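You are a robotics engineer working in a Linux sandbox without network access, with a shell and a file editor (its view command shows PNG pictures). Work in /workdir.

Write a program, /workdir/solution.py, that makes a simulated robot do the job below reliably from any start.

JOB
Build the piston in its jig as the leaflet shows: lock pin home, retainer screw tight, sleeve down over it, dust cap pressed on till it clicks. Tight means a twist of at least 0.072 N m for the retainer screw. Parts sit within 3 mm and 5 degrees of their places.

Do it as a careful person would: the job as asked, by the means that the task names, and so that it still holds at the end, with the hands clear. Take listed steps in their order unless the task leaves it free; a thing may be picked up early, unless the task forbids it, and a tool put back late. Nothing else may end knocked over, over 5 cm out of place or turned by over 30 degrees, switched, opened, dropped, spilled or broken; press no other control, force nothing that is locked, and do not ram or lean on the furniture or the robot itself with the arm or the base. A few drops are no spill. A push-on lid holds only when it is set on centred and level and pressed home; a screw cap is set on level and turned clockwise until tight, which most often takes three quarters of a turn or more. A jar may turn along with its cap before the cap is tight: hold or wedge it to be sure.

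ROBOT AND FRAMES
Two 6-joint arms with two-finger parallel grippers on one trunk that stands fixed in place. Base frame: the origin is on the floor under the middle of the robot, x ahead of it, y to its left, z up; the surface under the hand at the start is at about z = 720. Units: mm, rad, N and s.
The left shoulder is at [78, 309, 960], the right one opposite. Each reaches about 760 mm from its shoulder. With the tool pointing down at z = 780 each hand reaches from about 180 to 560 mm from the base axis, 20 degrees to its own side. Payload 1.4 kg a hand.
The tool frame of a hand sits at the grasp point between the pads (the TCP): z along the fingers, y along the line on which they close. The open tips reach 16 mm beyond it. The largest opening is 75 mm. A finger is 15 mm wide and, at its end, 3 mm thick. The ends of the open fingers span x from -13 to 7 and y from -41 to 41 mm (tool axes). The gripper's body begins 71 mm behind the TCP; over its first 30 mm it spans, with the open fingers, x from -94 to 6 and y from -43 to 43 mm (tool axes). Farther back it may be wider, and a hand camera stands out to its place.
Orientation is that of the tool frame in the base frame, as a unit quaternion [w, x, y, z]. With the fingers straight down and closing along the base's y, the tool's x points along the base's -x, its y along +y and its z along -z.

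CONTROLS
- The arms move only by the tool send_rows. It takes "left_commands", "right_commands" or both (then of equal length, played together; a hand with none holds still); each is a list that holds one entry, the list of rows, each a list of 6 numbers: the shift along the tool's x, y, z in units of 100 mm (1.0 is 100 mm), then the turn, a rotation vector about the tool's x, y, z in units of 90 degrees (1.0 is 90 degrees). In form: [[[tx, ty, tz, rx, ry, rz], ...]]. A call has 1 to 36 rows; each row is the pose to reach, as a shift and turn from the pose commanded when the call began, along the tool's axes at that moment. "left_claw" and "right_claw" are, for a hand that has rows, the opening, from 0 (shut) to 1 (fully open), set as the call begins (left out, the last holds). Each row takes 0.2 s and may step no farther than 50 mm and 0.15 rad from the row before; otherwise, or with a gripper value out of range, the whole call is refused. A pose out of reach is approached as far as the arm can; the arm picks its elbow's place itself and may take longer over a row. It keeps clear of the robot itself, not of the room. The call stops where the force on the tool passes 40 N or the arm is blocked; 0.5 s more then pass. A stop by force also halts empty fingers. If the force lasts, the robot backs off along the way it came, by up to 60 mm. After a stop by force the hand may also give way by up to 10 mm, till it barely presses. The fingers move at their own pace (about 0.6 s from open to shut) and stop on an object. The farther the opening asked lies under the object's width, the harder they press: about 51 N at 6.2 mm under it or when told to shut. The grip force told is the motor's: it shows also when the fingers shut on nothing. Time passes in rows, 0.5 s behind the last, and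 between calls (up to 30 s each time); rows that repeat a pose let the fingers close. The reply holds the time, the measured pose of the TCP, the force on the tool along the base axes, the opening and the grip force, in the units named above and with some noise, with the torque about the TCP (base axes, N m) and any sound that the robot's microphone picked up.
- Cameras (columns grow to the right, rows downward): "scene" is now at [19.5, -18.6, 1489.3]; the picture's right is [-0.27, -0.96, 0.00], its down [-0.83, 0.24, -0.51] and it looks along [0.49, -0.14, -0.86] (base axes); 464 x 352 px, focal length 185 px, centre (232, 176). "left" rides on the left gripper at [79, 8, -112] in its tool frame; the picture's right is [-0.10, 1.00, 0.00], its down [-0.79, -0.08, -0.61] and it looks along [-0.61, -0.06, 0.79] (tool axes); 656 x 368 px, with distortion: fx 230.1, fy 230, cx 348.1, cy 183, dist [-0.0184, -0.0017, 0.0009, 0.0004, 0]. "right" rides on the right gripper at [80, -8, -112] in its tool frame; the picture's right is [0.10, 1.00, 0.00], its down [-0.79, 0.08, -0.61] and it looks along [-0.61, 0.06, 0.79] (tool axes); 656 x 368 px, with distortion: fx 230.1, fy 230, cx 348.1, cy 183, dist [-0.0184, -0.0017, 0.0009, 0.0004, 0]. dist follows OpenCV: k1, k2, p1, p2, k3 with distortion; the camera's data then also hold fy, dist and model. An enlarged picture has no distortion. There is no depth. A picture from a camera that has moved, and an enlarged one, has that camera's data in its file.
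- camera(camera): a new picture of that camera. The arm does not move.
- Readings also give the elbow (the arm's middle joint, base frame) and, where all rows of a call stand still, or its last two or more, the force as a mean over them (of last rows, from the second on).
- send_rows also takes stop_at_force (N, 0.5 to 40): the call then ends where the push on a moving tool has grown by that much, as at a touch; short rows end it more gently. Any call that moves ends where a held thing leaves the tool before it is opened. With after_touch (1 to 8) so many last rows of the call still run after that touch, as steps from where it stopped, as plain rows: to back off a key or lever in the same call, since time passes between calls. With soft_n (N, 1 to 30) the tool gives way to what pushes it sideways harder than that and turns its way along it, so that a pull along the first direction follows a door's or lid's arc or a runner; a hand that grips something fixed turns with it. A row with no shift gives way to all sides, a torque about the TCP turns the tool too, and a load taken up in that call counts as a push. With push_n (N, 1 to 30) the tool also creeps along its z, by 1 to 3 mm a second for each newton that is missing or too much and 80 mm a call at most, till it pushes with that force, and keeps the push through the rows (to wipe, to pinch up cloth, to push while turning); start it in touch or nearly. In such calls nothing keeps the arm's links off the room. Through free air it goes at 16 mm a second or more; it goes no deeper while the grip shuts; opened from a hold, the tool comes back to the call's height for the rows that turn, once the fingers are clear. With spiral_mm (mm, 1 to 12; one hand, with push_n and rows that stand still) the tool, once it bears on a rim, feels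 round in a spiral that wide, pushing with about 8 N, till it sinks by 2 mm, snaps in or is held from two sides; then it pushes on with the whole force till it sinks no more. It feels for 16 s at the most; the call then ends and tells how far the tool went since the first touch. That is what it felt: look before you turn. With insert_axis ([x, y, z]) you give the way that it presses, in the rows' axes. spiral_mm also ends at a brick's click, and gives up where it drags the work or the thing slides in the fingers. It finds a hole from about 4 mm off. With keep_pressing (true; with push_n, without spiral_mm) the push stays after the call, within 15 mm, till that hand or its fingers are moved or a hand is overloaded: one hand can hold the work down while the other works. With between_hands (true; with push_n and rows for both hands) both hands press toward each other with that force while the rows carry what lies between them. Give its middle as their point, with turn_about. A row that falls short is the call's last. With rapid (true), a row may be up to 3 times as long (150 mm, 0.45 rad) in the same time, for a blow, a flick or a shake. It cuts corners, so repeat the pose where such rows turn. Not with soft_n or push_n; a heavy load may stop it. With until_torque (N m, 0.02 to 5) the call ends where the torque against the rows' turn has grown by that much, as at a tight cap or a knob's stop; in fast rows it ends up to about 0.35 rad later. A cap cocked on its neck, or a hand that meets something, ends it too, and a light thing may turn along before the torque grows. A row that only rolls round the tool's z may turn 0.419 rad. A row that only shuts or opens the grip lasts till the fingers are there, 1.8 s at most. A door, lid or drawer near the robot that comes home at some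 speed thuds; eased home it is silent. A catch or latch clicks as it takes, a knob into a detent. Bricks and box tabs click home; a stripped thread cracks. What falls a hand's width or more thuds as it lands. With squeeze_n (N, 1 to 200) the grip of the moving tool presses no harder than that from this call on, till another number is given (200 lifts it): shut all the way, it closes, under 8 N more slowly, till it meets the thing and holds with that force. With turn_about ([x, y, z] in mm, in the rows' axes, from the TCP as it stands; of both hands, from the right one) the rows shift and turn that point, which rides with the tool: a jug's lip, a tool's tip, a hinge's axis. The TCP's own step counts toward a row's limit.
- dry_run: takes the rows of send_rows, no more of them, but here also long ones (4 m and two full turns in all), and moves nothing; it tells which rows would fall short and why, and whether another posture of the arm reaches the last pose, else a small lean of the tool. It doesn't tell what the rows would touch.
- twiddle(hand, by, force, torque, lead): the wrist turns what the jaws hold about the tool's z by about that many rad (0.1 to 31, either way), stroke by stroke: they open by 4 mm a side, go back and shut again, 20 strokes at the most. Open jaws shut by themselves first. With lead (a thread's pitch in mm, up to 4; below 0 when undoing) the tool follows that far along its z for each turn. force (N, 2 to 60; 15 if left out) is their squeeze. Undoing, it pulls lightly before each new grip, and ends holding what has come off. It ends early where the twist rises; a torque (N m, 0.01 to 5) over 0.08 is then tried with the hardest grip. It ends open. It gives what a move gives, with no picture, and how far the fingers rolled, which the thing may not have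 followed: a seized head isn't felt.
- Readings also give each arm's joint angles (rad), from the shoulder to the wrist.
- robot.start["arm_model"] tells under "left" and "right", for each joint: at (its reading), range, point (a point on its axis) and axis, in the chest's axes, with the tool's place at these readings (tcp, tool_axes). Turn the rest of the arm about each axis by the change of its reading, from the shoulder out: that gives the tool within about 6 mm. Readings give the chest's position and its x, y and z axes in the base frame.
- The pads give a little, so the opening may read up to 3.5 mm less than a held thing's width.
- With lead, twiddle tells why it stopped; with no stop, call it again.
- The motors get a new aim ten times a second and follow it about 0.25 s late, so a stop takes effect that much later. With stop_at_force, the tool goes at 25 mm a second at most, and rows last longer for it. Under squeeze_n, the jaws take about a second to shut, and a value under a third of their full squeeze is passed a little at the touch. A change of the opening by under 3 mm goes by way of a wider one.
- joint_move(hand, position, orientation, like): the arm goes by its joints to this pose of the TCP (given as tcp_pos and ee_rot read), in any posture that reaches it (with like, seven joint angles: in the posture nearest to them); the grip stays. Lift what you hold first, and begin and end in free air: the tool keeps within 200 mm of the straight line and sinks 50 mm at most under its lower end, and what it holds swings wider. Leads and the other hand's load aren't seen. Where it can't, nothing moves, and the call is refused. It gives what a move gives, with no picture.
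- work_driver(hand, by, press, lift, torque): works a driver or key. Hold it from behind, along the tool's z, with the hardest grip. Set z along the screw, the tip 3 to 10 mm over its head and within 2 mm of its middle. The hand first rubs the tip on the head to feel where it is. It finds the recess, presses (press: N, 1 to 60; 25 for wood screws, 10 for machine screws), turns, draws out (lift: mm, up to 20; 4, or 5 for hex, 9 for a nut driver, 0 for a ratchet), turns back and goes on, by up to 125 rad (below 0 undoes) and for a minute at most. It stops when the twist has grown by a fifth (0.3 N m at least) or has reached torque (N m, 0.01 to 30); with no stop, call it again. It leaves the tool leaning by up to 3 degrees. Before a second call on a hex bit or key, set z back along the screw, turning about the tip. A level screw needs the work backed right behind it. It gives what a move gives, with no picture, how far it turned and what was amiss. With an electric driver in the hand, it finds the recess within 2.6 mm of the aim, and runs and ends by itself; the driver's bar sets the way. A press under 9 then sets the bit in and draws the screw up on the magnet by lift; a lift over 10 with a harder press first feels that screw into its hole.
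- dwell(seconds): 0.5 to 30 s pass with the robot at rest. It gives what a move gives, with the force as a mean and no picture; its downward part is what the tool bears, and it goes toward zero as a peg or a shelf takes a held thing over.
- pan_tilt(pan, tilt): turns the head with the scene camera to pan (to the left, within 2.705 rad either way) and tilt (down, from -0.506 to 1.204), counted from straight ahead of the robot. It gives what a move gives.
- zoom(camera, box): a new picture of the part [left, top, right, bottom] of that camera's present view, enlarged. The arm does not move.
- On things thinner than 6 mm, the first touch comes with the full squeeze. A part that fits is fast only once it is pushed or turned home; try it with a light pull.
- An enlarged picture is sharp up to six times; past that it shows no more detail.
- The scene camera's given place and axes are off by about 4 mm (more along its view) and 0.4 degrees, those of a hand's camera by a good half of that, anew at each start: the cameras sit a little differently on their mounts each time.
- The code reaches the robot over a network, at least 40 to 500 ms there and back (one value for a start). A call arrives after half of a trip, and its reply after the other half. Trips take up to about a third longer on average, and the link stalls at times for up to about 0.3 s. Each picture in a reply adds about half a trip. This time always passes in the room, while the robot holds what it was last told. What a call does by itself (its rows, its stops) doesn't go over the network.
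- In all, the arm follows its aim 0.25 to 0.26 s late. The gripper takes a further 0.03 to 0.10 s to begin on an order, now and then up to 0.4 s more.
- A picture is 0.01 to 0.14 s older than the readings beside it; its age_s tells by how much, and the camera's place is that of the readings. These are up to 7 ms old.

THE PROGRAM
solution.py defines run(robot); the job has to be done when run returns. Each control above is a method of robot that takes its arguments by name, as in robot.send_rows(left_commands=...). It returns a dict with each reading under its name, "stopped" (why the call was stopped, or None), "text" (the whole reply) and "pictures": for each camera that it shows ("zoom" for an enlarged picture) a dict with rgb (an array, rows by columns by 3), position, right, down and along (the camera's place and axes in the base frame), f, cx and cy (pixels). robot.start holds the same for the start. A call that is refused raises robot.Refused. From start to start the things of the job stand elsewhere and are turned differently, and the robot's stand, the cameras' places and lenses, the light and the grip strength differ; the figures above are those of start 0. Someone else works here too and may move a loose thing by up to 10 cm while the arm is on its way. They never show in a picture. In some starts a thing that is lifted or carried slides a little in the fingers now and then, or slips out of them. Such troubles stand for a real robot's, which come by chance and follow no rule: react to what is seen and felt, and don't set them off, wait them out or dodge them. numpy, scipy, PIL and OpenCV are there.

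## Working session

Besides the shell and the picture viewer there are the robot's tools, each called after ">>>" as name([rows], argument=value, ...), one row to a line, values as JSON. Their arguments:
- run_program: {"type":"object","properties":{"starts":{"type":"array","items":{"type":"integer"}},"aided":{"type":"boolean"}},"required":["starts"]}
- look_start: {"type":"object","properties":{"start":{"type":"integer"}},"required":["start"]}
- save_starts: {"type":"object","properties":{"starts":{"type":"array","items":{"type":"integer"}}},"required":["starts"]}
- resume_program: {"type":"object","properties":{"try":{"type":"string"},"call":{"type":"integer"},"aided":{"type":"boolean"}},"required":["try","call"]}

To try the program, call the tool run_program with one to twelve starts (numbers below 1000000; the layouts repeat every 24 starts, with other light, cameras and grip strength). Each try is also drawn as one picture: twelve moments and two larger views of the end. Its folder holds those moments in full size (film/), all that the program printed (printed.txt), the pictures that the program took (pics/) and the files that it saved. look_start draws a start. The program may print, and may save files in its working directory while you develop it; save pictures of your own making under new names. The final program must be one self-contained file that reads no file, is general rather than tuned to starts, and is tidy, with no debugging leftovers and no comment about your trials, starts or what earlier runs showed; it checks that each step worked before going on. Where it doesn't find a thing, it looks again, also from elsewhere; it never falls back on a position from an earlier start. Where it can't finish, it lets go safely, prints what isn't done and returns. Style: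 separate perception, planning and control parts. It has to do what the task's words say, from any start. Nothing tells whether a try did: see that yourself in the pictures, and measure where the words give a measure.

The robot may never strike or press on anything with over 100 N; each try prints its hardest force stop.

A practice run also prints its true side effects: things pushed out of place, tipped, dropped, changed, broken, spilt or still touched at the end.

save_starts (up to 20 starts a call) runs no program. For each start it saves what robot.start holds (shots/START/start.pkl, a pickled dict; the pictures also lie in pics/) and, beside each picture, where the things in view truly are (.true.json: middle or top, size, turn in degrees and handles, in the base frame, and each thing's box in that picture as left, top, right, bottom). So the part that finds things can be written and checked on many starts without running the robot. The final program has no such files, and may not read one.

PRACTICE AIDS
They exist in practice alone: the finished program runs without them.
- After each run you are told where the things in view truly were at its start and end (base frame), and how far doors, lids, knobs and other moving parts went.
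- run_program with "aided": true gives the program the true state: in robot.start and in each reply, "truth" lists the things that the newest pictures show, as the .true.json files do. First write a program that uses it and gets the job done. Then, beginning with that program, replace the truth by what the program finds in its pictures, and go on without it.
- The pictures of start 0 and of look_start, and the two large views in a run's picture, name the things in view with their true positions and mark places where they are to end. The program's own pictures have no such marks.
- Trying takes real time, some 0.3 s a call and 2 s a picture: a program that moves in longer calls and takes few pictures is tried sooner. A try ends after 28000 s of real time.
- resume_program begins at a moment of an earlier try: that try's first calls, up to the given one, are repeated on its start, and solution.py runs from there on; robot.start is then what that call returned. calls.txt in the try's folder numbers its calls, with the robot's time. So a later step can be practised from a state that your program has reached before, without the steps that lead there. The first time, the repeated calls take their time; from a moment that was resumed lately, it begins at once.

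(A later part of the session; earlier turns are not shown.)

```bash
cd /workdir; cat src/60_job.py src/61_handling.py dev/harness.py dev/e2.py build.py
```

```text
# ======================================================================================================
# The job
# ======================================================================================================

class Cell:
    """The robot at its bench: what it knows, and the moves that all steps share."""

    def __init__(self, robot):
        self.bench = Bench()
        self.arms = [Arm(robot, side) for side in ("left", "right")]
        self.eyes = Eyes(robot, self.bench, self.arms)
        self.planner = Planner(self.bench, self.arms)
        self.grasps = GraspPlanner(self.planner)
        self.guesses = {}

    def parking(self, arm):
        return arm.kinematics.solve(shift([250, np.copysign(450, arm.kinematics.base[1]), 990]) @ DOWN)

    def go(self, arm, q, speed=220.0, **options):
        if norm((q - arm.posture) * LEVERS) > 3:
            arm.follow(self.planner.route(arm, q), speed, **options)

    def park(self, arm):
        if norm((self.parking(arm) - arm.posture) * LEVERS) > 40:
            self.go(arm, self.parking(arm), 260)

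    def wake(self):
        for arm in self.arms:
            arm.jump(self.parking(arm))
            if arm.width < OPEN - 1:
                arm.set_jaws(OPEN)
            self.eyes.fit_mount(arm)
        self.eyes.face_bench()
        self.survey(KINDS)
        jig = self.bench.poses["jig"]
        self.bench.poses["jig"] = shift([*jig[:2, 3], TABLE]) @ spin(Z, bearing(jig[:3, 0]))
        for arm in self.arms:
            self.calibrate(arm)
            self.park(arm)

    def survey(self, names):
        """Looks for the things anew with the head's camera."""
        bench = self.bench
        view = self.eyes.overview(3)
        leaflet = find_leaflet(view)
        if leaflet:
            bench.add("leaflet", *leaflet)
        for name in names:
            bench.poses.pop(name, None)
        for name in names:
            view.screens = self.eyes.screens()
            spare = [thing for thing in view.screens if thing[0] is not bench.shapes["board"] or name not in PEDESTALS]
            self.guesses[name] = [fit.pose for fit in find(view, KINDS[name], spare)]
            if self.guesses[name]:
                bench.poses[name] = self.guesses[name].pop(0)
        bench.turn_board()

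    def calibrate(self, arm, count=8):
        """Shows the jig to a hand's camera from postures that differ as much as they can."""
        target = place(self.bench.poses["jig"], 45 * Z)
        sights = arm.model.sights
        for _ in range(2 * count):
            first = len(sights) < 2
            q, eyes = self.planner.viewpoints(arm, target, (250, 330) if first else (190, 280), 58 if first else 40, but=["jig"])
            way = unit(eyes - target)
            q = q[(way[:, 2] > 0.35) & (way[:, 2] < 0.9) & (way[:, 0] < 0.3)]
            apart = norm((q[:, None] - ([s[0] for s in sights] or [arm.posture])) * [1.5, 1, 1, 1, 1, 0.6], axis=2).min(1)
            order = np.argsort(-apart if sights else apart)
            if not len(order):
                continue
            arm.follow(self.planner.route(arm, q[self.planner.random.choice(order[:4])], 55 if first else 30), 260)
            self.eyes.sight_jig(arm, (45, 28, 20, 14)[min(len(sights), 3)])
            if len(sights) == count:
                return
        raise Trouble(f"the {arm.side} camera does not make out the jig")
class Handling:
    """Picks parts up, lays them out and sets them into their seats."""

    SIGHT, GAP = 50.0, 5.5

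    def __init__(self, cell):
        self.cell, self.bench, self.eyes, self.planner = cell, cell.bench, cell.eyes, cell.planner

    def seat_of(self, part):
        return self.bench.poses[part.on] @ part.seat

    def fetch(self, part):
        """Ends with the part in a hand that can seat it; gives that hand's move."""
        for _ in range(5):
            move, seats = self.approach(part)
            self.pick_up(move, part)
            if seats:
                return move
            self.lay_down(move, part)
        raise Trouble(f"the {part.name} does not come to lie so that it can be taken")

    def approach(self, part):
        """Chooses a grasp and looks at the part from above it, until the look bears the choice out."""
        for _ in range(4):
            move, seats = self.cell.grasps.choose(part, self.seat_of(part))
            arm, believed = move.arm, self.bench.poses[part.name]
            self.cell.park(self.planner.other(arm))
            if arm.width < OPEN - 1:
                arm.set_jaws(OPEN)
            above = arm.model.solve(np.array([raised(believed @ move.grasp, h) for h in self.SIGHT + np.arange(0, 50, 15)]))
            self.cell.go(arm, above[np.minimum(self.planner.clearance(arm, above), 10).argmax()])
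            if not self.eyes.examine(arm, part.name):
                self.cell.search(part.name)
                continue
            change = untwist(inv(believed @ move.grasp) @ self.bench.poses[part.name] @ move.grasp)
            if norm(change[:3]) < 12 and norm(change[3:]) < 6 * DEG:
                return move, seats
        raise Trouble(f"the {part.name} is not to be found")

    def pick_up(self, move, part):
        arm, name, tips = move.arm, part.name, 12 * Z
        arm.line(raised(self.bench.poses[name] @ move.grasp, GraspPlanner.LIFT), opening=move.opening)
        arm.line(raised(self.bench.poses[name] @ move.grasp, 12), 40)
        self.eyes.examine(arm, name, 5.0)
        T = self.bench.poses[name] @ move.grasp
        way = unit(T[:3, 3] - raised(T, 1)[:3, 3])
        for attempt in range(5):
            if attempt:
                arm.line(raised(T, 16), 40)
            arm.line(raised(T, 1), 30)
            if arm.behind(T, tips, way) > 1:
                arm.advance(T, tips, way, -0.3)
            if norm(place(arm.tool, tips) - place(T, tips)) < move.hold.leeway * (1 + 0.15 * attempt):
                break
        arm.set_jaws(0, squeeze_n=part.squeeze)
        if not -4.5 < arm.width - move.hold.width < 2.5:
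            self.let_go(arm, move.opening)
            raise Trouble(f"the fingers did not shut on the {name} as they should")
        grip = inv(arm.tool) @ self.bench.poses.pop(name)
        arm.load, arm.grip = name, shift(-place(grip @ move.grasp, tips) * Y) @ grip
        arm.line(shift(GraspPlanner.LIFT * Z) @ arm.tool, 40, False)
        self.eyes.check_grip(arm)

    def let_go(self, arm, opening):
        """Opens the fingers and draws them away from what they held."""
        if arm.load:
            self.bench.poses[arm.load] = arm.tool @ arm.grip
        arm.relax()
        arm.set_jaws(opening)
        arm.load = None
        arm.line(raised(arm.tool, GraspPlanner.LIFT + 10), 40, False)

    def lay_down(self, move, part):
        arm = move.arm
        self.cell.go(arm, arm.reach_for(shift(GraspPlanner.LIFT * Z) @ move.goal @ inv(arm.grip)), 150)
        self.eyes.check_grip(arm)
        arm.line(shift(-Z) @ move.goal @ inv(arm.grip), 30, False)
        self.let_go(arm, move.opening)
        self.bench.poses[part.name] = move.goal

    def watch(self, arm, target, but):
        """Brings the other hand to where it sees the target; gives the hands that now watch."""
        other = self.planner.other(arm)
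        q = self.planner.lookout(other, target, but)
        if q is None:
            return []
        self.cell.go(other, q)
        return [other]

    def insert(self, move, part):
        """Sets the part that a hand holds into its seat, up to where the fingers have to let go."""
        arm, local = move.arm, inv(self.bench.poses[part.on]) @ move.goal
        way = move.goal[:3, :3] @ part.inward

        def tool_at(distance):
            return part.before(self.bench.poses[part.on] @ local, distance) @ inv(arm.grip)

        def left():
            return arm.behind(tool_at(0), place(arm.grip, part.tip), way)

        self.cell.go(arm, arm.reach_for(tool_at(part.entry + 14)), 150)
        arm.reserved = [arm.reach_for(tool_at(part.short))]
        observers = self.watch(arm, place(part.before(move.goal, part.entry + 3), part.tip), [part.on])
        arm.reserved = []
        for _ in range(6):
            for content in (1, 1.3, 1.6, 2):
                self.eyes.measure(arm, observers, part)
                tip, short = place(arm.grip, part.tip), part.let_go_at(arm.grip)
                if not arm.line_up(tool_at(max(part.entry - 0.7, short)), tip, way, self.GAP, part.tolerance, content):
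                    break
            started = max(part.entry - 2, short + 1)
            for beyond in (1.0, 3.0):
                if left() > started:
                    arm.advance(tool_at(max(part.entry - 4, short)), tip, way, beyond)
            if left() < started:
                arm.feed(tool_at(short), tip, way, part.force)
                arm.relax()
                self.eyes.measure(arm, observers, part)
                if left() < short + part.slack:
                    return observers
            if left() < part.entry - 4:
                arm.feed(tool_at(part.entry - 4), tip, -way, part.force, enough=3.0)
            arm.relax()
            arm.line(tool_at(part.entry + self.GAP + 4), 30, False)
        raise Trouble(f"the {part.name} does not go in")

    def push(self, part, seat, limit):
        """Pushes a part home with shut fingers. Gives the hands that see it."""
        now = self.bench.poses[part.name]
        seat = now @ shift(part.inward * (part.inward @ place(inv(now), seat[:3, 3])))
        move = self.cell.grasps.choose_push(part, seat)
        arm, way, tips = move.arm, seat[:3, :3] @ part.inward, place(inv(move.grasp), part.shown)
        self.cell.park(self.planner.other(arm))
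        arm.set_jaws(0, squeeze_n=25)
        self.cell.go(arm, arm.reach_for(part.before(now, 12) @ move.grasp), 150)
        arm.line_up(now @ move.grasp, tips, way, 8, (1.2, 2 * DEG))
        arm.feed(part.before(seat, -3) @ move.grasp, tips, way, limit, 6.0)
        arm.relax()
        arm.line(part.before(seat, 25) @ move.grasp, 40, False)
        return [arm, *self.watch(arm, place(seat, part.shown / 2), [part.name])]

    def tighten(self, seat, squeeze=25, strokes=45):
        """Turns the screw home with the fingertips, stroke by stroke; they slide on its head before harm is done."""
        arm, poses = self.cell.grasps.choose_stroke(seat)
        tips, opening, twists = place(inv(poses[0]), seat[:3, 3]), 21.0, []
        self.cell.park(self.planner.other(arm))
        arm.set_jaws(opening)
        self.cell.go(arm, arm.reach_for(shift(25 * Z) @ poses[0]), 150)
        self.eyes.views_of([arm], seat[:3, 3], 20)
        arm.line(shift(5 * Z) @ poses[0], 40)
        for stroke in range(strokes):
            arm.line_up(poses[0], tips, -Z, 4, (1.5, 3 * DEG))
            arm.advance(poses[0], tips, -Z, 0.5)
            arm.set_jaws(0, squeeze_n=squeeze)
            ways = arm.follow(arm.reach_for(poses), 220, False, press=-2 * Z)
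            twists.append(-arm.twist_felt(tips, ways))
            log('stroke', stroke, 'twist %.3f' % twists[-1], 'Mz %.3f' % (arm.moment + np.cross(-arm.tool[:3, :3] @ tips / 1000, arm.force))[2], 'F', arm.force, 'w', arm.width, 'off', place(arm.tool, tips) - seat[:3, 3], 'turn', rotation_vector(arm.tool[:3, :3] @ poses[-1][:3, :3].T) / DEG)
            arm.set_jaws(opening)
            if stroke > 3 and twists[-1] - np.median(twists) > 0.1:
                break
            arm.follow(arm.reach_for(shift(4 * Z) @ poses[::-1]), 280)
        arm.line(shift(30 * Z) @ arm.tool, 40, False)
        return [arm]
# ---- dev harness ----
import pickle,os,time,traceback
from PIL import Image
np.set_printoptions(precision=2,suppress=True,linewidth=170)
class Proxy:
    def __init__(s,robot): s.r=robot; s.start=robot.start; s.n=0; s.Refused=robot.Refused; s.truth={}; s.clock=0
    def __getattr__(s,k):
        if k.startswith('__'): raise AttributeError(k)
        def f(**a):
            out=getattr(s.r,k)(**a); s.n+=1; s.clock=out.get('clock',s.clock); s.last=out
            for t in out.get('truth') or []: s.truth[t['name']]=t
            for line in out.get('text','').splitlines():
                if any(w in line.lower() for w in ('sound','heard','click','thud','crack','short','whir','motor')): print('   [reply %d]'%s.n,line[:200])
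            return out
        return f
def plain(o,memo):
    if isinstance(o,Proxy): return ('proxy',)
    for n,k in KINDS.items():
        if o is k.shape: return ('shape',n)
    if isinstance(o,dict): return ('dict',{k:plain(v,memo) for k,v in o.items()})
    if isinstance(o,(list,tuple)): return ('list' if isinstance(o,list) else 'tuple',[plain(v,memo) for v in o])
    if type(o).__name__ in globals() and hasattr(o,'__dict__') and type(o).__name__!='Rotation':
        if id(o) in memo: return ('ref',id(o))
        memo[id(o)]=1; return ('obj',type(o).__name__,id(o),plain(vars(o),memo))
    return ('raw',o)
def unplain(p,memo,proxy):
    k=p[0]
    if k=='proxy': return proxy
    if k=='shape': return KINDS[p[1]].shape
    if k=='dict': return {a:unplain(b,memo,proxy) for a,b in p[1].items()}
    if k in('list','tuple'): return (list if k=='list' else tuple)(unplain(v,memo,proxy) for v in p[1])
    if k=='ref': return memo[p[1]]
    if k=='obj':
        o=memo[p[2]]=object.__new__(globals()[p[1]]); vars(o).update(unplain(p[3],memo,proxy)); return o
    return p[1]
def save(label,job):
    pickle.dump((PX.n,plain(job,{})),open('ck_%s.pkl'%label,'wb')); print('== checkpoint',label,'call',PX.n,'t %.0f cpu %.0f'%(PX.clock,time.process_time()))
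def restore(path):
    PX.n,p=pickle.load(open(path,'rb')); return unplain(p,{},PX)
def proxy(robot):
    global PX; PX=Proxy(robot); return PX
NV=[0]
def keep(view,things,label):
    NV[0]+=1; os.makedirs('v',exist_ok=True)
    pickle.dump(dict(rgb=view.rgb,f=view.focal,c=view.centre+.5,pose=view.pose,screens=plain(view.screens,{}),things=plain(list(things),{})),open('v/%03d_c%d_%s.pkl'%(NV[0],PX.n,label),'wb'))
_Fit=Fit.__init__
def wrap_method(cls,name,after):
    f=getattr(cls,name)
    def g(*a,**k):
        r=f(*a,**k); after(r,*a,**k); return r
    setattr(cls,name,g)
def sd(info):
    return np.sqrt(np.diag(np.linalg.inv(info+1e-6*np.eye(6))))*np.repeat([1,1/DEG],3)
def show(T): return untwist(T)*np.repeat([1,1/DEG],3)
def log(*a): print('[%d %.0fs]'%(PX.n,PX.clock),*a,flush=True)
def before_method(cls,name,before):
    f=getattr(cls,name)
    def g(*a,**k):
        before(*a,**k); return f(*a,**k)
    setattr(cls,name,g)
LOOKS=[]
def instrument(views=True):
    wrap_method(Eyes,'look',lambda v,e,arm,*a: LOOKS.append((v,arm.side)))
    def flush(e,names,label,last=4):
        if views:
            for v,side in LOOKS[-last:]:
                th=[(e.bench.shapes[n],e.bench.poses[n]) for n in names if n in e.bench.poses]+[(e.bench.shapes[a.load],a.tool@a.grip) for a in e.arms if a.load]
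                keep(v,th,label+'_'+side[0])
        LOOKS.clear()
    globals()['flush']=flush
    f0=Eyes.examine; s0=settle_on; SC=[]
    def so(*a,**k):
        r=s0(*a,**k); SC.append(round(r.score,2) if r else None); return r
    globals()['settle_on']=so
    def examine(e,arm,name,*a):
        T=e.bench.poses[name]; t=arm.tool; SC.clear(); r=f0(e,arm,name,*a); U=e.bench.poses[name]
        log('examine',name,arm.side,r,'moved',place(U,KINDS[name].middle)-place(T,KINDS[name].middle),'turn',rotation_vector(U[:3,:3]@T[:3,:3].T)/DEG,'dz %.1f'%(arm.tool-t)[2,3],'scores',np.array(SC))
        LOOKS[-1][0].pose=arm.camera; flush(e,[name],'ex_'+name,1); return r
    Eyes.examine=examine
    def ins(r,e,arms,part,seat):
        log('inspect',part.name,None if r is None else r*np.repeat([1,1/DEG],3),'edges',np.array([Fit.judge(v,KINDS[part.name].shape,e.bench.poses[part.name])[0] for v,_ in LOOKS[-3::2]])); flush(e,['jig',part.name],'done_'+part.name)
    wrap_method(Eyes,'inspect',ins)
    wrap_method(GraspPlanner,'choose_push',lambda m,g,part,seat: log('push',m.arm.side,'cost %.1f'%m.cost,'z',(seat@m.grasp)[:3,2],'y',(seat@m.grasp)[:3,1],'lever',g.leverage((seat@m.grasp)[None],seat)))
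    def fl(fit,e,arm,views,*a):
        log('  load',arm.load,len(views),'edges',np.array([Fit.judge(v,e.bench.shapes[arm.load],fit.pose)[0] for v in views]),'change',show(fit.pose@inv(arm.tool@arm.grip))[3:],place(fit.pose,PARTS[arm.load].tip)-place(arm.tool@arm.grip,PARTS[arm.load].tip),'w %.1f'%arm.width)
    wrap_method(Eyes,'fit_load',fl)
    wrap_method(Eyes,'fit_seated',lambda fit,e,name,views,*a,**k: log('  seated',name,'edges',np.array([Fit.judge(v,e.bench.shapes[name],fit.pose)[0] for v in views]),'at',place(inv(e.bench.poses['jig']),fit.pose[:3,3]),'axis',(fit.pose[:3,2]@e.bench.poses['jig'][:3,:3])/DEG))
    wrap_method(Eyes,'register',lambda fit,e,arm,v: log('  reg',arm.side,'%.2f'%fit.edges,show(inv(e.bench.poses['jig'])@fit.pose)))
    wrap_method(Eyes,'check_grip',lambda r,e,arm: flush(e,[],'grip_'+arm.load,1))
    def me(r,e,arm,obs,part):
        flush(e,['jig',part.on],'me_'+part.name); T=inv(e.bench.poses[part.on]@part.seat)@arm.tool@arm.grip
        log('measure',part.name,'tip',place(T,part.tip)-part.tip,'axis',T[:2,2]/DEG,'spin %.1f'%(bearing(T[:3,0])/DEG))
    wrap_method(Eyes,'measure',me)
    wrap_method(Arm,'line_up',lambda r,arm,T,p,way,gap,tol,*a: log('line_up',r,'lead',arm.lead_joint(p,way)[0],'miss',arm.miss(T,p,way,gap,tol)[0]))
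    wrap_method(Arm,'advance',lambda r,arm,T,p,way,*a,**k: log('advance',a,'off',place(arm.tool,p)-place(T,p),'rot',rotation_vector(arm.tool[:3,:3]@T[:3,:3].T)/DEG))
    wrap_method(Arm,'line',lambda r,arm,T,*a,**k: log('line',arm.side[0],'off',(arm.tool-T)[:3,3],'rot',rotation_vector(arm.tool[:3,:3]@T[:3,:3].T)/DEG))
    wrap_method(Arm,'set_jaws',lambda r,arm,o,**k: log('jaws',arm.side[0],o,'->',arm.width))
    def ch(r,g,part,seat):
        m=r[0]; d=lambda T:'tilt %d slope %d'%(np.arccos(-T[2,2])/DEG*np.sign(-T[2,0]),abs(np.arcsin(T[2,1]))/DEG)
        log('choose',part.name,m.arm.side,'hold',part.holds.index(m.hold),'seat' if r[1] else 'LAY','cost %.1f'%m.cost,'spare %d'%(m.opening-m.hold.width),d(g.bench.poses[part.name]@m.grasp),'|',d(m.goal@m.grasp))
    wrap_method(GraspPlanner,'choose',ch)
    wrap_method(Arm,'lean',lambda r,arm,T,p,F,*a,**k: log('  lean F %.1f'%norm(F),'off',place(arm.tool,p)-place(T,p),'rot',rotation_vector(arm.tool[:3,:3]@T[:3,:3].T)/DEG,'read',arm.force))
    wrap_method(Arm,'feed',lambda r,arm,T,p,way,*a,**k: log('feed',r,'left %.1f'%arm.behind(T,p,way)))
    def nl(arm,goal,ways):
        import sys
        with open('lag.txt','a') as f: f.write(' '.join([arm.side,sys._getframe(2).f_code.co_name]+['%.5f'%x for x in np.r_[arm.q,arm.aim,ways,goal-arm.posture,arm.droop,arm.band]])+'\n')
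    before_method(Arm,'note_lag',nl)
def restore_up(px,path):
    c=restore(path)
    for a in c.arms:
        if not hasattr(a,'band'): a.band=a.BAND.copy()
    return c
def build(c,h,n):
    p=PARTS[n]; m=h.fetch(p); save('has_'+n,c); obs=h.insert(m,p); save('in_'+n,c)
    h.let_go(m.arm,m.hold.width+10); arms=[m.arm]+obs
    off=c.eyes.inspect(arms,p,m.goal)
    if p.push: save('set_'+n,c); arms=h.push(p,m.goal,15); off=c.eyes.inspect(arms,p,m.goal)
    if n!='pin': c.bench.poses[n]=m.goal@shift(off[:3]*[1,1,n=='screw'])
    save(n,c)
def run(robot):
    c=restore_up(proxy(robot),'/workdir/runs/023_start0/ck_woken.pkl'); instrument(); h=Handling(c)
    for n in ('rod','pin','seal','retainer','screw'): build(c,h,n)
    s=c.bench.poses['screw']; seat=shift([*s[:2,3],h.seat_of(PARTS['screw'])[2,3]])
    arms=h.tighten(seat,strokes=32); save('tight',c); c.bench.poses['screw']=seat
    c.eyes.inspect(arms+h.watch(arms[0],seat[:3,3],['screw','retainer']),PARTS['screw'],seat)
"""python3 build.py [devscript]  -> solution.py (src/*.py joined; a dev script is appended if given)"""
import glob,sys
text="\n\n\n".join(open(f).read().strip("\n") for f in sorted(glob.glob('/workdir/src/*.py')))+"\n"
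open('/workdir/dev/lib.py','w').write(text)
if len(sys.argv)>1 and sys.argv[1]=='lib': sys.exit()
for f in sys.argv[1:]: text+="\n\n"+open(f).read()
open('/workdir/solution.py','w').write(text)
print(len(text.splitlines()),'lines')
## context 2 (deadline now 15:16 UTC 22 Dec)
src/*.py = final-form pieces; `python3 build.py [dev script]` joins them into solution.py (and dev/lib.py). Closed-form IK in src/22_kinematics.py.
ILC test (runs 013/014): approach of 20 mm in 8 rows with all joints moving >=0.8 deg repeats to ~0.5 mm/axis (0.1-0.2 deg per joint); twist/reversal do not help -> tap, check depth, retry.
```

```bash
cd /workdir; grep -v -E "reg |load |seated" runs/025_start0/printed.txt | tail -130 | cut -c1-220
```

```text
[364 838s] measure retainer tip [1.01 0.02 3.63] axis [ 0.34 -0.12] spin 60.2
== checkpoint in_retainer call 364 t 838 cpu 97
[366 846s] jaws r 54.2 -> 54.2
[367 849s] line r off [ 0.3  -0.08 -1.55] rot [-0.07  0.22 -0.01]
[371 849s] inspect retainer [-0.   -0.07  0.37 -0.05 -0.29 -0.  ] edges [0.63 0.6 ]
== checkpoint retainer call 371 t 849 cpu 98
[371 849s] choose screw right hold 0 seat cost 2.4 spare 18 tilt 24 slope 0 | tilt 24 slope 0
[373 861s] jaws r 75.0 -> 74.8
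[375 864s] examine screw right True moved [-1.98  0.5   0.  ] turn [0.13 0.   0.  ] dz -0.4 scores [0.75]
[376 866s] line r off [ 2.57 -0.18 -0.69] rot [-0.03 -0.16 -0.5 ]
[377 868s] line r off [ 0.43 -0.67 -0.38] rot [-0.05 -0.05 -0.27]
[378 868s] examine screw right True moved [-0.74 -0.14  0.  ] turn [-0.14  0.01  0.01] dz 0.0 scores [0.75]
[379 870s] line r off [-0.4  -0.74 -0.71] rot [-0.05 -0.14  0.02]
[380 872s] jaws r 0 -> 7.9
[381 875s] line r off [ 0.34 -0.66 -1.97] rot [ 0.07 -0.01 -0.11]
== checkpoint has_screw call 382 t 875 cpu 100
[388 893s] measure screw tip [-2.01  2.85 17.56] axis [ 1.27 -2.2 ] spin -110.6
[389 897s] line r off [-1.87 -0.28 -3.35] rot [-0.11  0.38  0.06]
[397 918s] line_up True lead 1 miss [-0.01  1.13  0.08 -0.14  0.13  0.38]
[401 918s] measure screw tip [ 0.44 -0.44 14.07] axis [0.86 0.43] spin -110.2
[407 936s] line_up True lead 1 miss [-0.51  0.59  0.28  0.85  0.19  0.43]
[411 936s] measure screw tip [-1.48 -2.15 15.42] axis [1.08 1.09] spin -110.5
[417 953s] line_up True lead 1 miss [-0.66  0.85  0.45  0.81  0.52 -0.55]
[421 953s] measure screw tip [ 0.6  -1.64 15.09] axis [0.84 1.05] spin -109.4
[421 953s] line_up False lead 1 miss [-0.42 -0.82  0.62  0.85  0.54 -0.62]
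[422 958s] advance (1.0,) off [-0.95  0.45 -0.36] rot [-0.98 -0.25  0.68]
[423 960s]   lean F 0.0 off [-0.05  1.41  0.99] rot [ 0.16 -0.04 -0.1 ] read [-2.3  0.7  0.6]
[423 960s] feed True left -0.0
[428 961s] measure screw tip [ 0.57 -0.    6.03] axis [-0.68 -0.17] spin -110.3
== checkpoint in_screw call 428 t 961 cpu 112
[430 967s] jaws r 18.8 -> 19.0
[431 970s] line r off [0.13 0.67 0.14] rot [-0.05  0.15 -0.01]
[435 970s] inspect screw [-0.08  0.41  4.82  0.11 -0.11 -0.3 ] edges [0.68 0.67]
== checkpoint screw call 435 t 970 cpu 113
[437 982s] jaws r 21.0 -> 21.0
[441 989s] line r off [ 2.99 -0.36  2.42] rot [ 0.07 -1.    0.3 ]
[442 991s] line_up True lead 1 miss [-0.41 -0.35  0.42 -0.   -0.12  0.02]
[443 994s] advance (0.5,) off [1.18 1.92 1.35] rot [0.25 0.1  0.11]
[444 996s] jaws r 0 -> 7.9
[445 1003s] stroke 0 twist 0.039 Mz 0.058 F [-2.7 -3.   2.2] w 7.9 off [ 1.61 -2.61  0.63] turn [-0.22  0.06  0.09]
[446 1005s] jaws r 21.0 -> 20.8
[448 1014s] line_up True lead 1 miss [ 0.79 -0.16  0.1   0.12 -0.1  -0.23]
[449 1016s] advance (0.5,) off [-0.15  0.38  1.46] rot [-0.32  0.1   0.62]
[450 1018s] jaws r 0 -> 7.9
[451 1025s] stroke 1 twist 0.056 Mz 0.018 F [-3.  -2.9  2.5] w 7.9 off [ 1.17 -2.1   0.83] turn [ 0.15 -0.07  0.19]
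[452 1027s] jaws r 21.0 -> 20.9
[453 1033s] line_up False lead 1 miss [ 0.07 -0.1  -0.2   0.03 -0.07  0.08]
[454 1036s] advance (0.5,) off [1.43 1.74 3.01] rot [ 0.13 -0.08  0.09]
[455 1038s] jaws r 0 -> 7.8
[456 1045s] stroke 2 twist 0.054 Mz 0.017 F [-2.9 -2.6  2.6] w 7.8 off [ 2.74 -3.06  1.84] turn [-0.27 -0.31  0.13]
[457 1047s] jaws r 21.0 -> 20.8
[458 1053s] line_up False lead 1 miss [-0.16  0.18  0.02  0.02 -0.14 -0.  ]
[459 1055s] advance (0.5,) off [0.66 0.92 1.46] rot [0.03 0.24 0.08]
[460 1058s] jaws r 0 -> 7.8
[461 1064s] stroke 3 twist 0.047 Mz 0.099 F [-3.5 -2.7  2.7] w 7.8 off [ 1.37 -3.18  0.67] turn [-0.14 -0.    0.07]
[462 1067s] jaws r 21.0 -> 20.7
[464 1076s] line_up True lead 1 miss [-0.08  0.27 -0.11  0.17  0.07 -0.08]
[465 1078s] advance (0.5,) off [ 0.16 -0.66  1.19] rot [-0.53 -0.18  0.21]
[466 1080s] jaws r 0 -> 7.9
[467 1087s] stroke 4 twist 0.065 Mz 0.048 F [-3.6 -2.4  3.2] w 7.9 off [ 1.17 -1.85  0.45] turn [0.   0.25 0.37]
[468 1089s] jaws r 21.0 -> 21.2
[469 1095s] line_up False lead 1 miss [-0.35 -0.24  0.11  0.03 -0.17  0.24]
[470 1097s] advance (0.5,) off [0.24 0.86 1.27] rot [ 0.02  0.32 -0.32]
[471 1099s] jaws r 0 -> 7.8
[472 1106s] stroke 5 twist 0.066 Mz 0.079 F [-3.7 -2.6  2.3] w 7.8 off [ 2.11 -3.3   0.97] turn [ 0.04 -0.11  0.15]
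[473 1108s] jaws r 21.0 -> 20.9
[474 1115s] line_up False lead 1 miss [ 0.23  0.38  0.57 -0.04 -0.16 -0.16]
[475 1117s] advance (0.5,) off [0.17 0.04 1.96] rot [ 0.27 -0.    0.54]
[476 1119s] jaws r 0 -> 7.9
[477 1126s] stroke 6 twist 0.008 Mz 0.025 F [-2.2 -2.7  2.3] w 7.9 off [ 1.05 -2.51  1.14] turn [-0.03  0.01 -0.17]
[478 1128s] jaws r 21.0 -> 20.7
[480 1137s] line_up True lead 1 miss [-0.52 -0.37 -0.35  0.06  0.1  -0.23]
[481 1139s] advance (0.5,) off [0.99 0.61 1.31] rot [-0.19 -0.2   0.68]
[482 1141s] jaws r 0 -> 8.0
[483 1148s] stroke 7 twist 0.033 Mz 0.081 F [-4.2 -2.6  2.1] w 8.0 off [ 2.8  -3.12  0.48] turn [-0.13 -0.23 -0.11]
[484 1151s] jaws r 21.0 -> 21.2
[485 1156s] line_up False lead 1 miss [ 0.84  0.14  0.31  0.04 -0.19  0.1 ]
[486 1159s] advance (0.5,) off [-1.24  0.36  1.43] rot [0.01 0.33 0.02]
[487 1161s] jaws r 0 -> 7.9
[488 1168s] stroke 8 twist 0.035 Mz 0.047 F [-3.1 -2.7  1.2] w 7.9 off [ 1.47 -2.04  0.82] turn [0.1  0.23 0.08]
[489 1170s] jaws r 21.0 -> 20.6
[490 1176s] line_up False lead 1 miss [ 0.59  0.22 -0.17  0.05 -0.1  -0.02]
[491 1178s] advance (0.5,) off [-1.92  0.36  1.1 ] rot [0.04 0.38 0.37]
[492 1180s] jaws r 0 -> 7.8
[493 1187s] stroke 9 twist 0.035 Mz 0.070 F [-3.3 -3.2  3.1] w 7.8 off [ 1.26 -1.83  0.61] turn [-0.09  0.21  0.15]
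[494 1190s] jaws r 21.0 -> 20.8
[497 1201s] line_up True lead 1 miss [ 0.85  0.58 -0.09  0.05 -0.15 -0.03]
[498 1203s] advance (0.5,) off [-0.8  -1.24  1.35] rot [-0.16  0.31  0.08]
[499 1205s] jaws r 0 -> 7.8
[500 1212s] stroke 10 twist 0.020 Mz 0.024 F [-5.  -3.2  1.3] w 7.8 off [ 1.14 -0.79  1.28] turn [0.16 0.48 0.14]
[501 1214s] jaws r 21.0 -> 20.8
[503 1223s] line_up True lead 1 miss [ 0.68  0.1  -0.39 -0.02 -0.02 -0.07]
[504 1225s] advance (0.5,) off [-0.35  0.03  1.22] rot [0.08 0.08 0.27]
[505 1227s] jaws r 0 -> 7.3
[506 1234s] stroke 11 twist 0.058 Mz 0.058 F [-2.7 -3.   3.2] w 7.3 off [ 1.42 -2.65  1.61] turn [-0.34  0.23  0.33]
[507 1237s] jaws r 21.0 -> 20.5
[508 1242s] line_up False lead 1 miss [-0.3  -0.91 -0.06  0.04 -0.1   0.05]
[509 1245s] advance (0.5,) off [-0.17  1.42  1.13] rot [-0.12  0.3   0.13]
[510 1247s] jaws r 0 -> 7.7
[511 1254s] stroke 12 twist 0.076 Mz 0.057 F [-3.2 -2.2  3.1] w 7.7 off [ 2.13 -3.95  1.13] turn [-0.15 -0.08  0.22]
[512 1256s] jaws r 21.0 -> 20.6
[516 1270s] line_up True lead 1 miss [-0.79 -0.1  -0.77  0.04  0.04 -0.11]
[517 1272s] advance (0.5,) off [ 2.67 -0.31  1.32] rot [-0.05 -0.03  0.26]
[518 1274s] jaws r 0 -> 7.7
[519 1281s] stroke 13 twist 0.074 Mz 0.057 F [-3.6 -1.8  2.3] w 7.7 off [ 2.82 -3.15  0.66] turn [-0.39  0.09  0.34]
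[520 1283s] jaws r 21.0 -> 20.8
[522 1291s] line r off [ 1.01  1.14 -1.04] rot [ 0.06 -0.19  0.4 ]
[524 1296s] line_up True lead 1 miss [-0.35 -0.01  0.06  0.13  0.1   0.  ]
[525 1298s] advance (0.5,) off [1.63 0.66 1.18] rot [-0.34 -0.56  0.07]
[526 1300s] jaws r 0 -> 8.0
[527 1307s] stroke 14 twist 0.067 Mz 0.057 F [-3.2 -2.4  3.1] w 8.0 off [ 1.28 -2.85  0.62] turn [-0.22 -0.1   0.27]
[528 1309s] jaws r 21.0 -> 20.8
[529 1316s] line_up False lead 1 miss [ 0.45 -0.19  0.79  0.06 -0.11  0.09]
[530 1318s] advance (0.5,) off [-0.4   0.64  1.22] rot [-0.12 -0.    0.06]
[531 1320s] jaws r 0 -> 7.1
Traceback (most recent call last):
  File "solution.py", line 2219, in run
    arms=h.tighten(seat,strokes=32); save('tight',c); c.bench.poses['screw']=seat
  File "solution.py", line 2083, in tighten
    ways = arm.follow(arm.reach_for(poses), 220, False, press=-2 * Z)
  File "solution.py", line 1732, in follow
    self.send(self.aim_for(rows, ways[leg]) + strain, **options)
    ~~~~~~~~~^^^^^^^^^^^^^^^^^^^^^^^^^^^^^^^^^^^^^^^^^^^^^^^^^^^
  File "solution.py", line 1698, in send
    raise Trouble(f"the {self.side} arm was stopped: {reply['stopped']}")
<run_path>.Trouble: the right arm was stopped: stopped in row 5 (right hand): the held thing left the tool; the commanded pose is now the measured one
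```

```bash
cd /workdir; ls runs/025_start0 runs/025_start0/film; tail -30 runs/025_start0/calls.txt | cut -c1-250; cat dev/vw.py dev/z.py dev/ed.py dev/off.py dev/t9.py
```

```text
runs/025_start0:
calls.txt
ck_has_pin.pkl
ck_has_retainer.pkl
ck_has_rod.pkl
ck_has_screw.pkl
ck_has_seal.pkl
ck_in_pin.pkl
ck_in_retainer.pkl
ck_in_rod.pkl
ck_in_screw.pkl
ck_in_seal.pkl
ck_pin.pkl
ck_retainer.pkl
ck_rod.pkl
ck_screw.pkl
ck_seal.pkl
ck_set_pin.pkl
film
film.png
lag.txt
pics
printed.txt
solution.py
v

runs/025_start0/film:
00_154s.png
01_198s.png
02_250s.png
03_299s.png
04_374s.png
05_439s.png
06_548s.png
07_644s.png
08_798s.png
09_941s.png
10_1168s.png
11_1322s.png
504 1225.3 s send_rows
505 1227.4 s send_rows
506 1234.4 s send_rows
507 1236.6 s send_rows
508 1242.5 s send_rows
509 1244.7 s send_rows
510 1246.8 s send_rows
511 1253.8 s send_rows
512 1256.0 s send_rows
513 1262.1 s send_rows
514 1264.7 s send_rows
515 1267.2 s send_rows
516 1269.8 s send_rows
517 1271.9 s send_rows
518 1274.1 s send_rows
519 1281.1 s send_rows
520 1283.2 s send_rows
521 1289.2 s send_rows
522 1290.7 s send_rows
523 1293.3 s send_rows
524 1295.9 s send_rows
525 1298.0 s send_rows
526 1300.2 s send_rows
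527 1307.2 s send_rows
528 1309.3 s send_rows
529 1315.5 s send_rows
530 1317.6 s send_rows
531 1319.7 s send_rows
532 1321.4 s send_rows
533 1322.4 s joint_move
"""python3 vw.py rundir pattern... [-c cols] [-s scale] [-n no overlay]  -> /tmp/a.png"""
from dv import *
import sys,lib
def unpl(p,memo):
    k=p[0]
    if k=='shape': return KINDS[p[1]].shape
    if k=='dict': return {a:unpl(b,memo) for a,b in p[1].items()}
    if k in('list','tuple'): return (list if k=='list' else tuple)(unpl(v,memo) for v in p[1])
    if k=='ref': return memo[p[1]]
    if k=='proxy': return None
    if k=='obj':
        o=memo[p[2]]=object.__new__(getattr(lib,p[1])); vars(o).update(unpl(p[3],memo)); return o
    return p[1]
def loadv(f):
    d=pickle.load(open(f,'rb')); v=View(d['rgb'],d['f'],d['c'],d['pose']); v.screens=unpl(d['screens'],{}); return v,unpl(d['things'],{})
def loadck(f): return unpl(pickle.load(open(f,'rb'))[1],{})
def files(run,pats): return [f for p in pats for f in sorted(glob.glob(f'/workdir/runs/{run}*/v/{p}*'))]
if __name__=='__main__':
    a=sys.argv[1:]; o={'-c':2,'-s':1.}
    for k in o:
        if k in a: i=a.index(k); o[k]=type(o[k])(a[i+1]); del a[i:i+2]
    no='-n' in a; crop='-k' in a; a=[x for x in a if x not in('-n','-k')]; ims=[]
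    for f in files(a[0],a[1:]):
        v,th=loadv(f); print(f.split('/')[-1],end=' ')
        if crop:
            ims.append(draw(v,th,o['-s'],True) if not no else draw(v,th,o['-s'],True))
        else: ims.append(draw(v,[] if no else th,o['-s'],False))
    if crop: sheet(ims,cols=o['-c'],size=1300//o['-c'])
    else: mont(ims,'/tmp/a.png',o['-c'])
"""python3 z.py run pat x y z radius [scale] [-n]: crop around a point of the jig frame"""
from vw import *
a=sys.argv[1:]; no='-n' in a; a=[x for x in a if x!='-n']; ims=[]
P=np.array(list(map(float,a[2:5]))); R=float(a[5]); cols=int(a[6]) if len(a)>6 else 2
for f in files(a[0],a[1].split(',')):
    v,th=loadv(f); jig=[T for s,T in v.screens if s is KINDS['jig'].shape][0]; p=place(jig,P); w=v.around(p,R)
    if w is None: continue
    s=1300/cols/max(w.size); im=draw(w,[] if no else th,s,False)
    up=w.project(p+Z)-w.project(p); ims.append(im.rotate(np.degrees(np.arctan2(up[0],-up[1])),Image.BICUBIC)); print(f.split('/')[-1],end=' ')
mont(ims,'/tmp/a.png',cols)
def sub(f,*pairs):
    f='/workdir/'+f; s=open(f).read()
    for a,b in pairs:
        assert s.count(a)==1,(f,a,s.count(a)); s=s.replace(a,b)
    open(f,'w').write(s)
def cut(f,start,end,new):
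    """replace from the text start up to (not including) the text end; end None = end of file"""
    f='/workdir/'+f; s=open(f).read(); assert s.count(start)==1,(start,s.count(start)); i=s.index(start); j=len(s) if end is None else s.index(end,i+1)
    open(f,'w').write(s[:i]+new+s[j:])
"""offline cell from the surveys"""
from dv import *
import os,types
def offcell(s,fresh=False):
    v,t,d=survey(s); r=types.SimpleNamespace(start=d['start']); c=Cell(r)
    for a in c.arms: a.q=c.parking(a); a.aim=a.q.copy()
    f=f'/workdir/dev/poses{s}.pkl'
    if fresh or not os.path.exists(f):
        c.eyes.overview=lambda n: v; c.survey(KINDS); pickle.dump(c.bench.poses,open(f,'wb'))
    c.bench.add('leaflet',*find_leaflet(v)); c.bench.poses=pickle.load(open(f,'rb'))
    jig=c.bench.poses['jig']; c.bench.poses['jig']=shift([*jig[:2,3],TABLE])@spin(Z,bearing(jig[:3,0]))
    return c
from off import *
import sys
def desc(arm,T):
    q=arm.kinematics.solve(T); return 'tilt %d/slope %d slack %.2f'%(np.arccos(-T[2,2])/DEG*np.sign(-T[2,0]),abs(np.arcsin(T[2,1]))/DEG,arm.kinematics.slack(q))
for s in map(int,sys.argv[1:]):
    c=offcell(s); g=GraspPlanner(c.planner); b=c.bench; print('start',s)
    for n,p in PARTS.items():
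        seat=b.poses[p.on]@p.seat
        if n=='screw': seat=seat
        for k in range(3):
            t0=time.time()
            try: m,direct=g.choose(p,seat)
            except Trouble as e: print('  ',n,e); break
            print('  %-8s %s h%d %s cost %.1f open %d'%(n,m.arm.side[0],p.holds.index(m.hold),'seat' if direct else 'LAY ',m.cost,m.opening-m.hold.width),'| pick',desc(m.arm,b.poses[n]@m.grasp),'| put',desc(m.arm,m.goal@m.grasp),'%.1fs'%(time.time()-t0))
            if direct: break
            b.poses[n]=m.goal
        if n!='driver': b.poses[n]=seat
```

View /workdir/runs/025_start0/film.png

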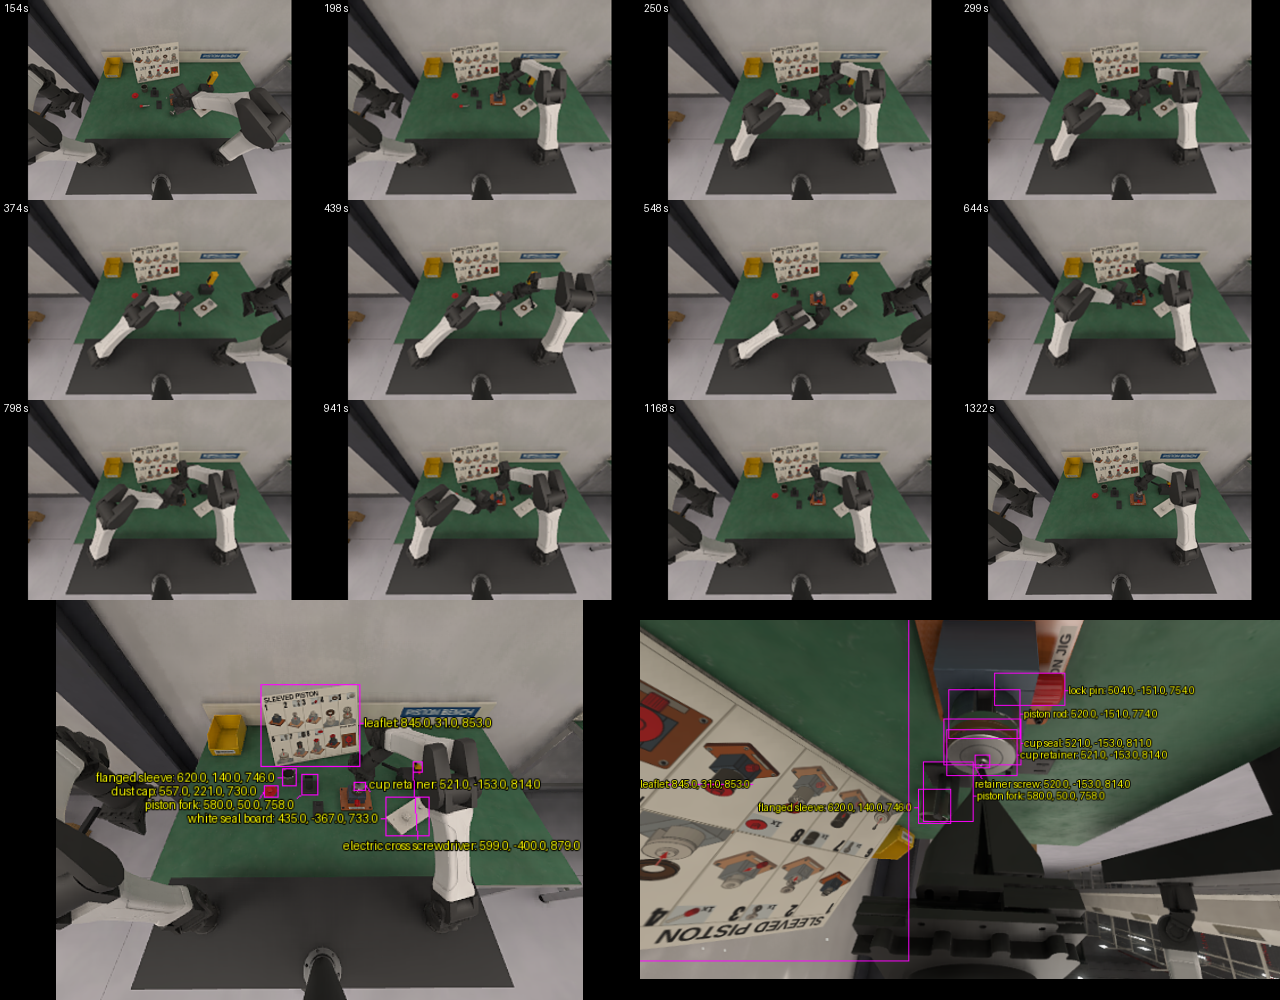

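```bash
cd /workdir/dev; python3 z.py 025 '*done_screw*' 0 0 97 22 2 -n; ls ../runs/025_start0/v | tail -12
```

```text
144_c435_done_screw_r.pkl 145_c435_done_screw_r.pkl 146_c435_done_screw_l.pkl 147_c435_done_screw_l.pkl 136_c421_me_screw_r.pkl
137_c421_me_screw_r.pkl
138_c421_me_screw_l.pkl
139_c421_me_screw_l.pkl
140_c428_me_screw_r.pkl
141_c428_me_screw_r.pkl
142_c428_me_screw_l.pkl
143_c428_me_screw_l.pkl
144_c435_done_screw_r.pkl
145_c435_done_screw_r.pkl
146_c435_done_screw_l.pkl
147_c435_done_screw_l.pkl
```

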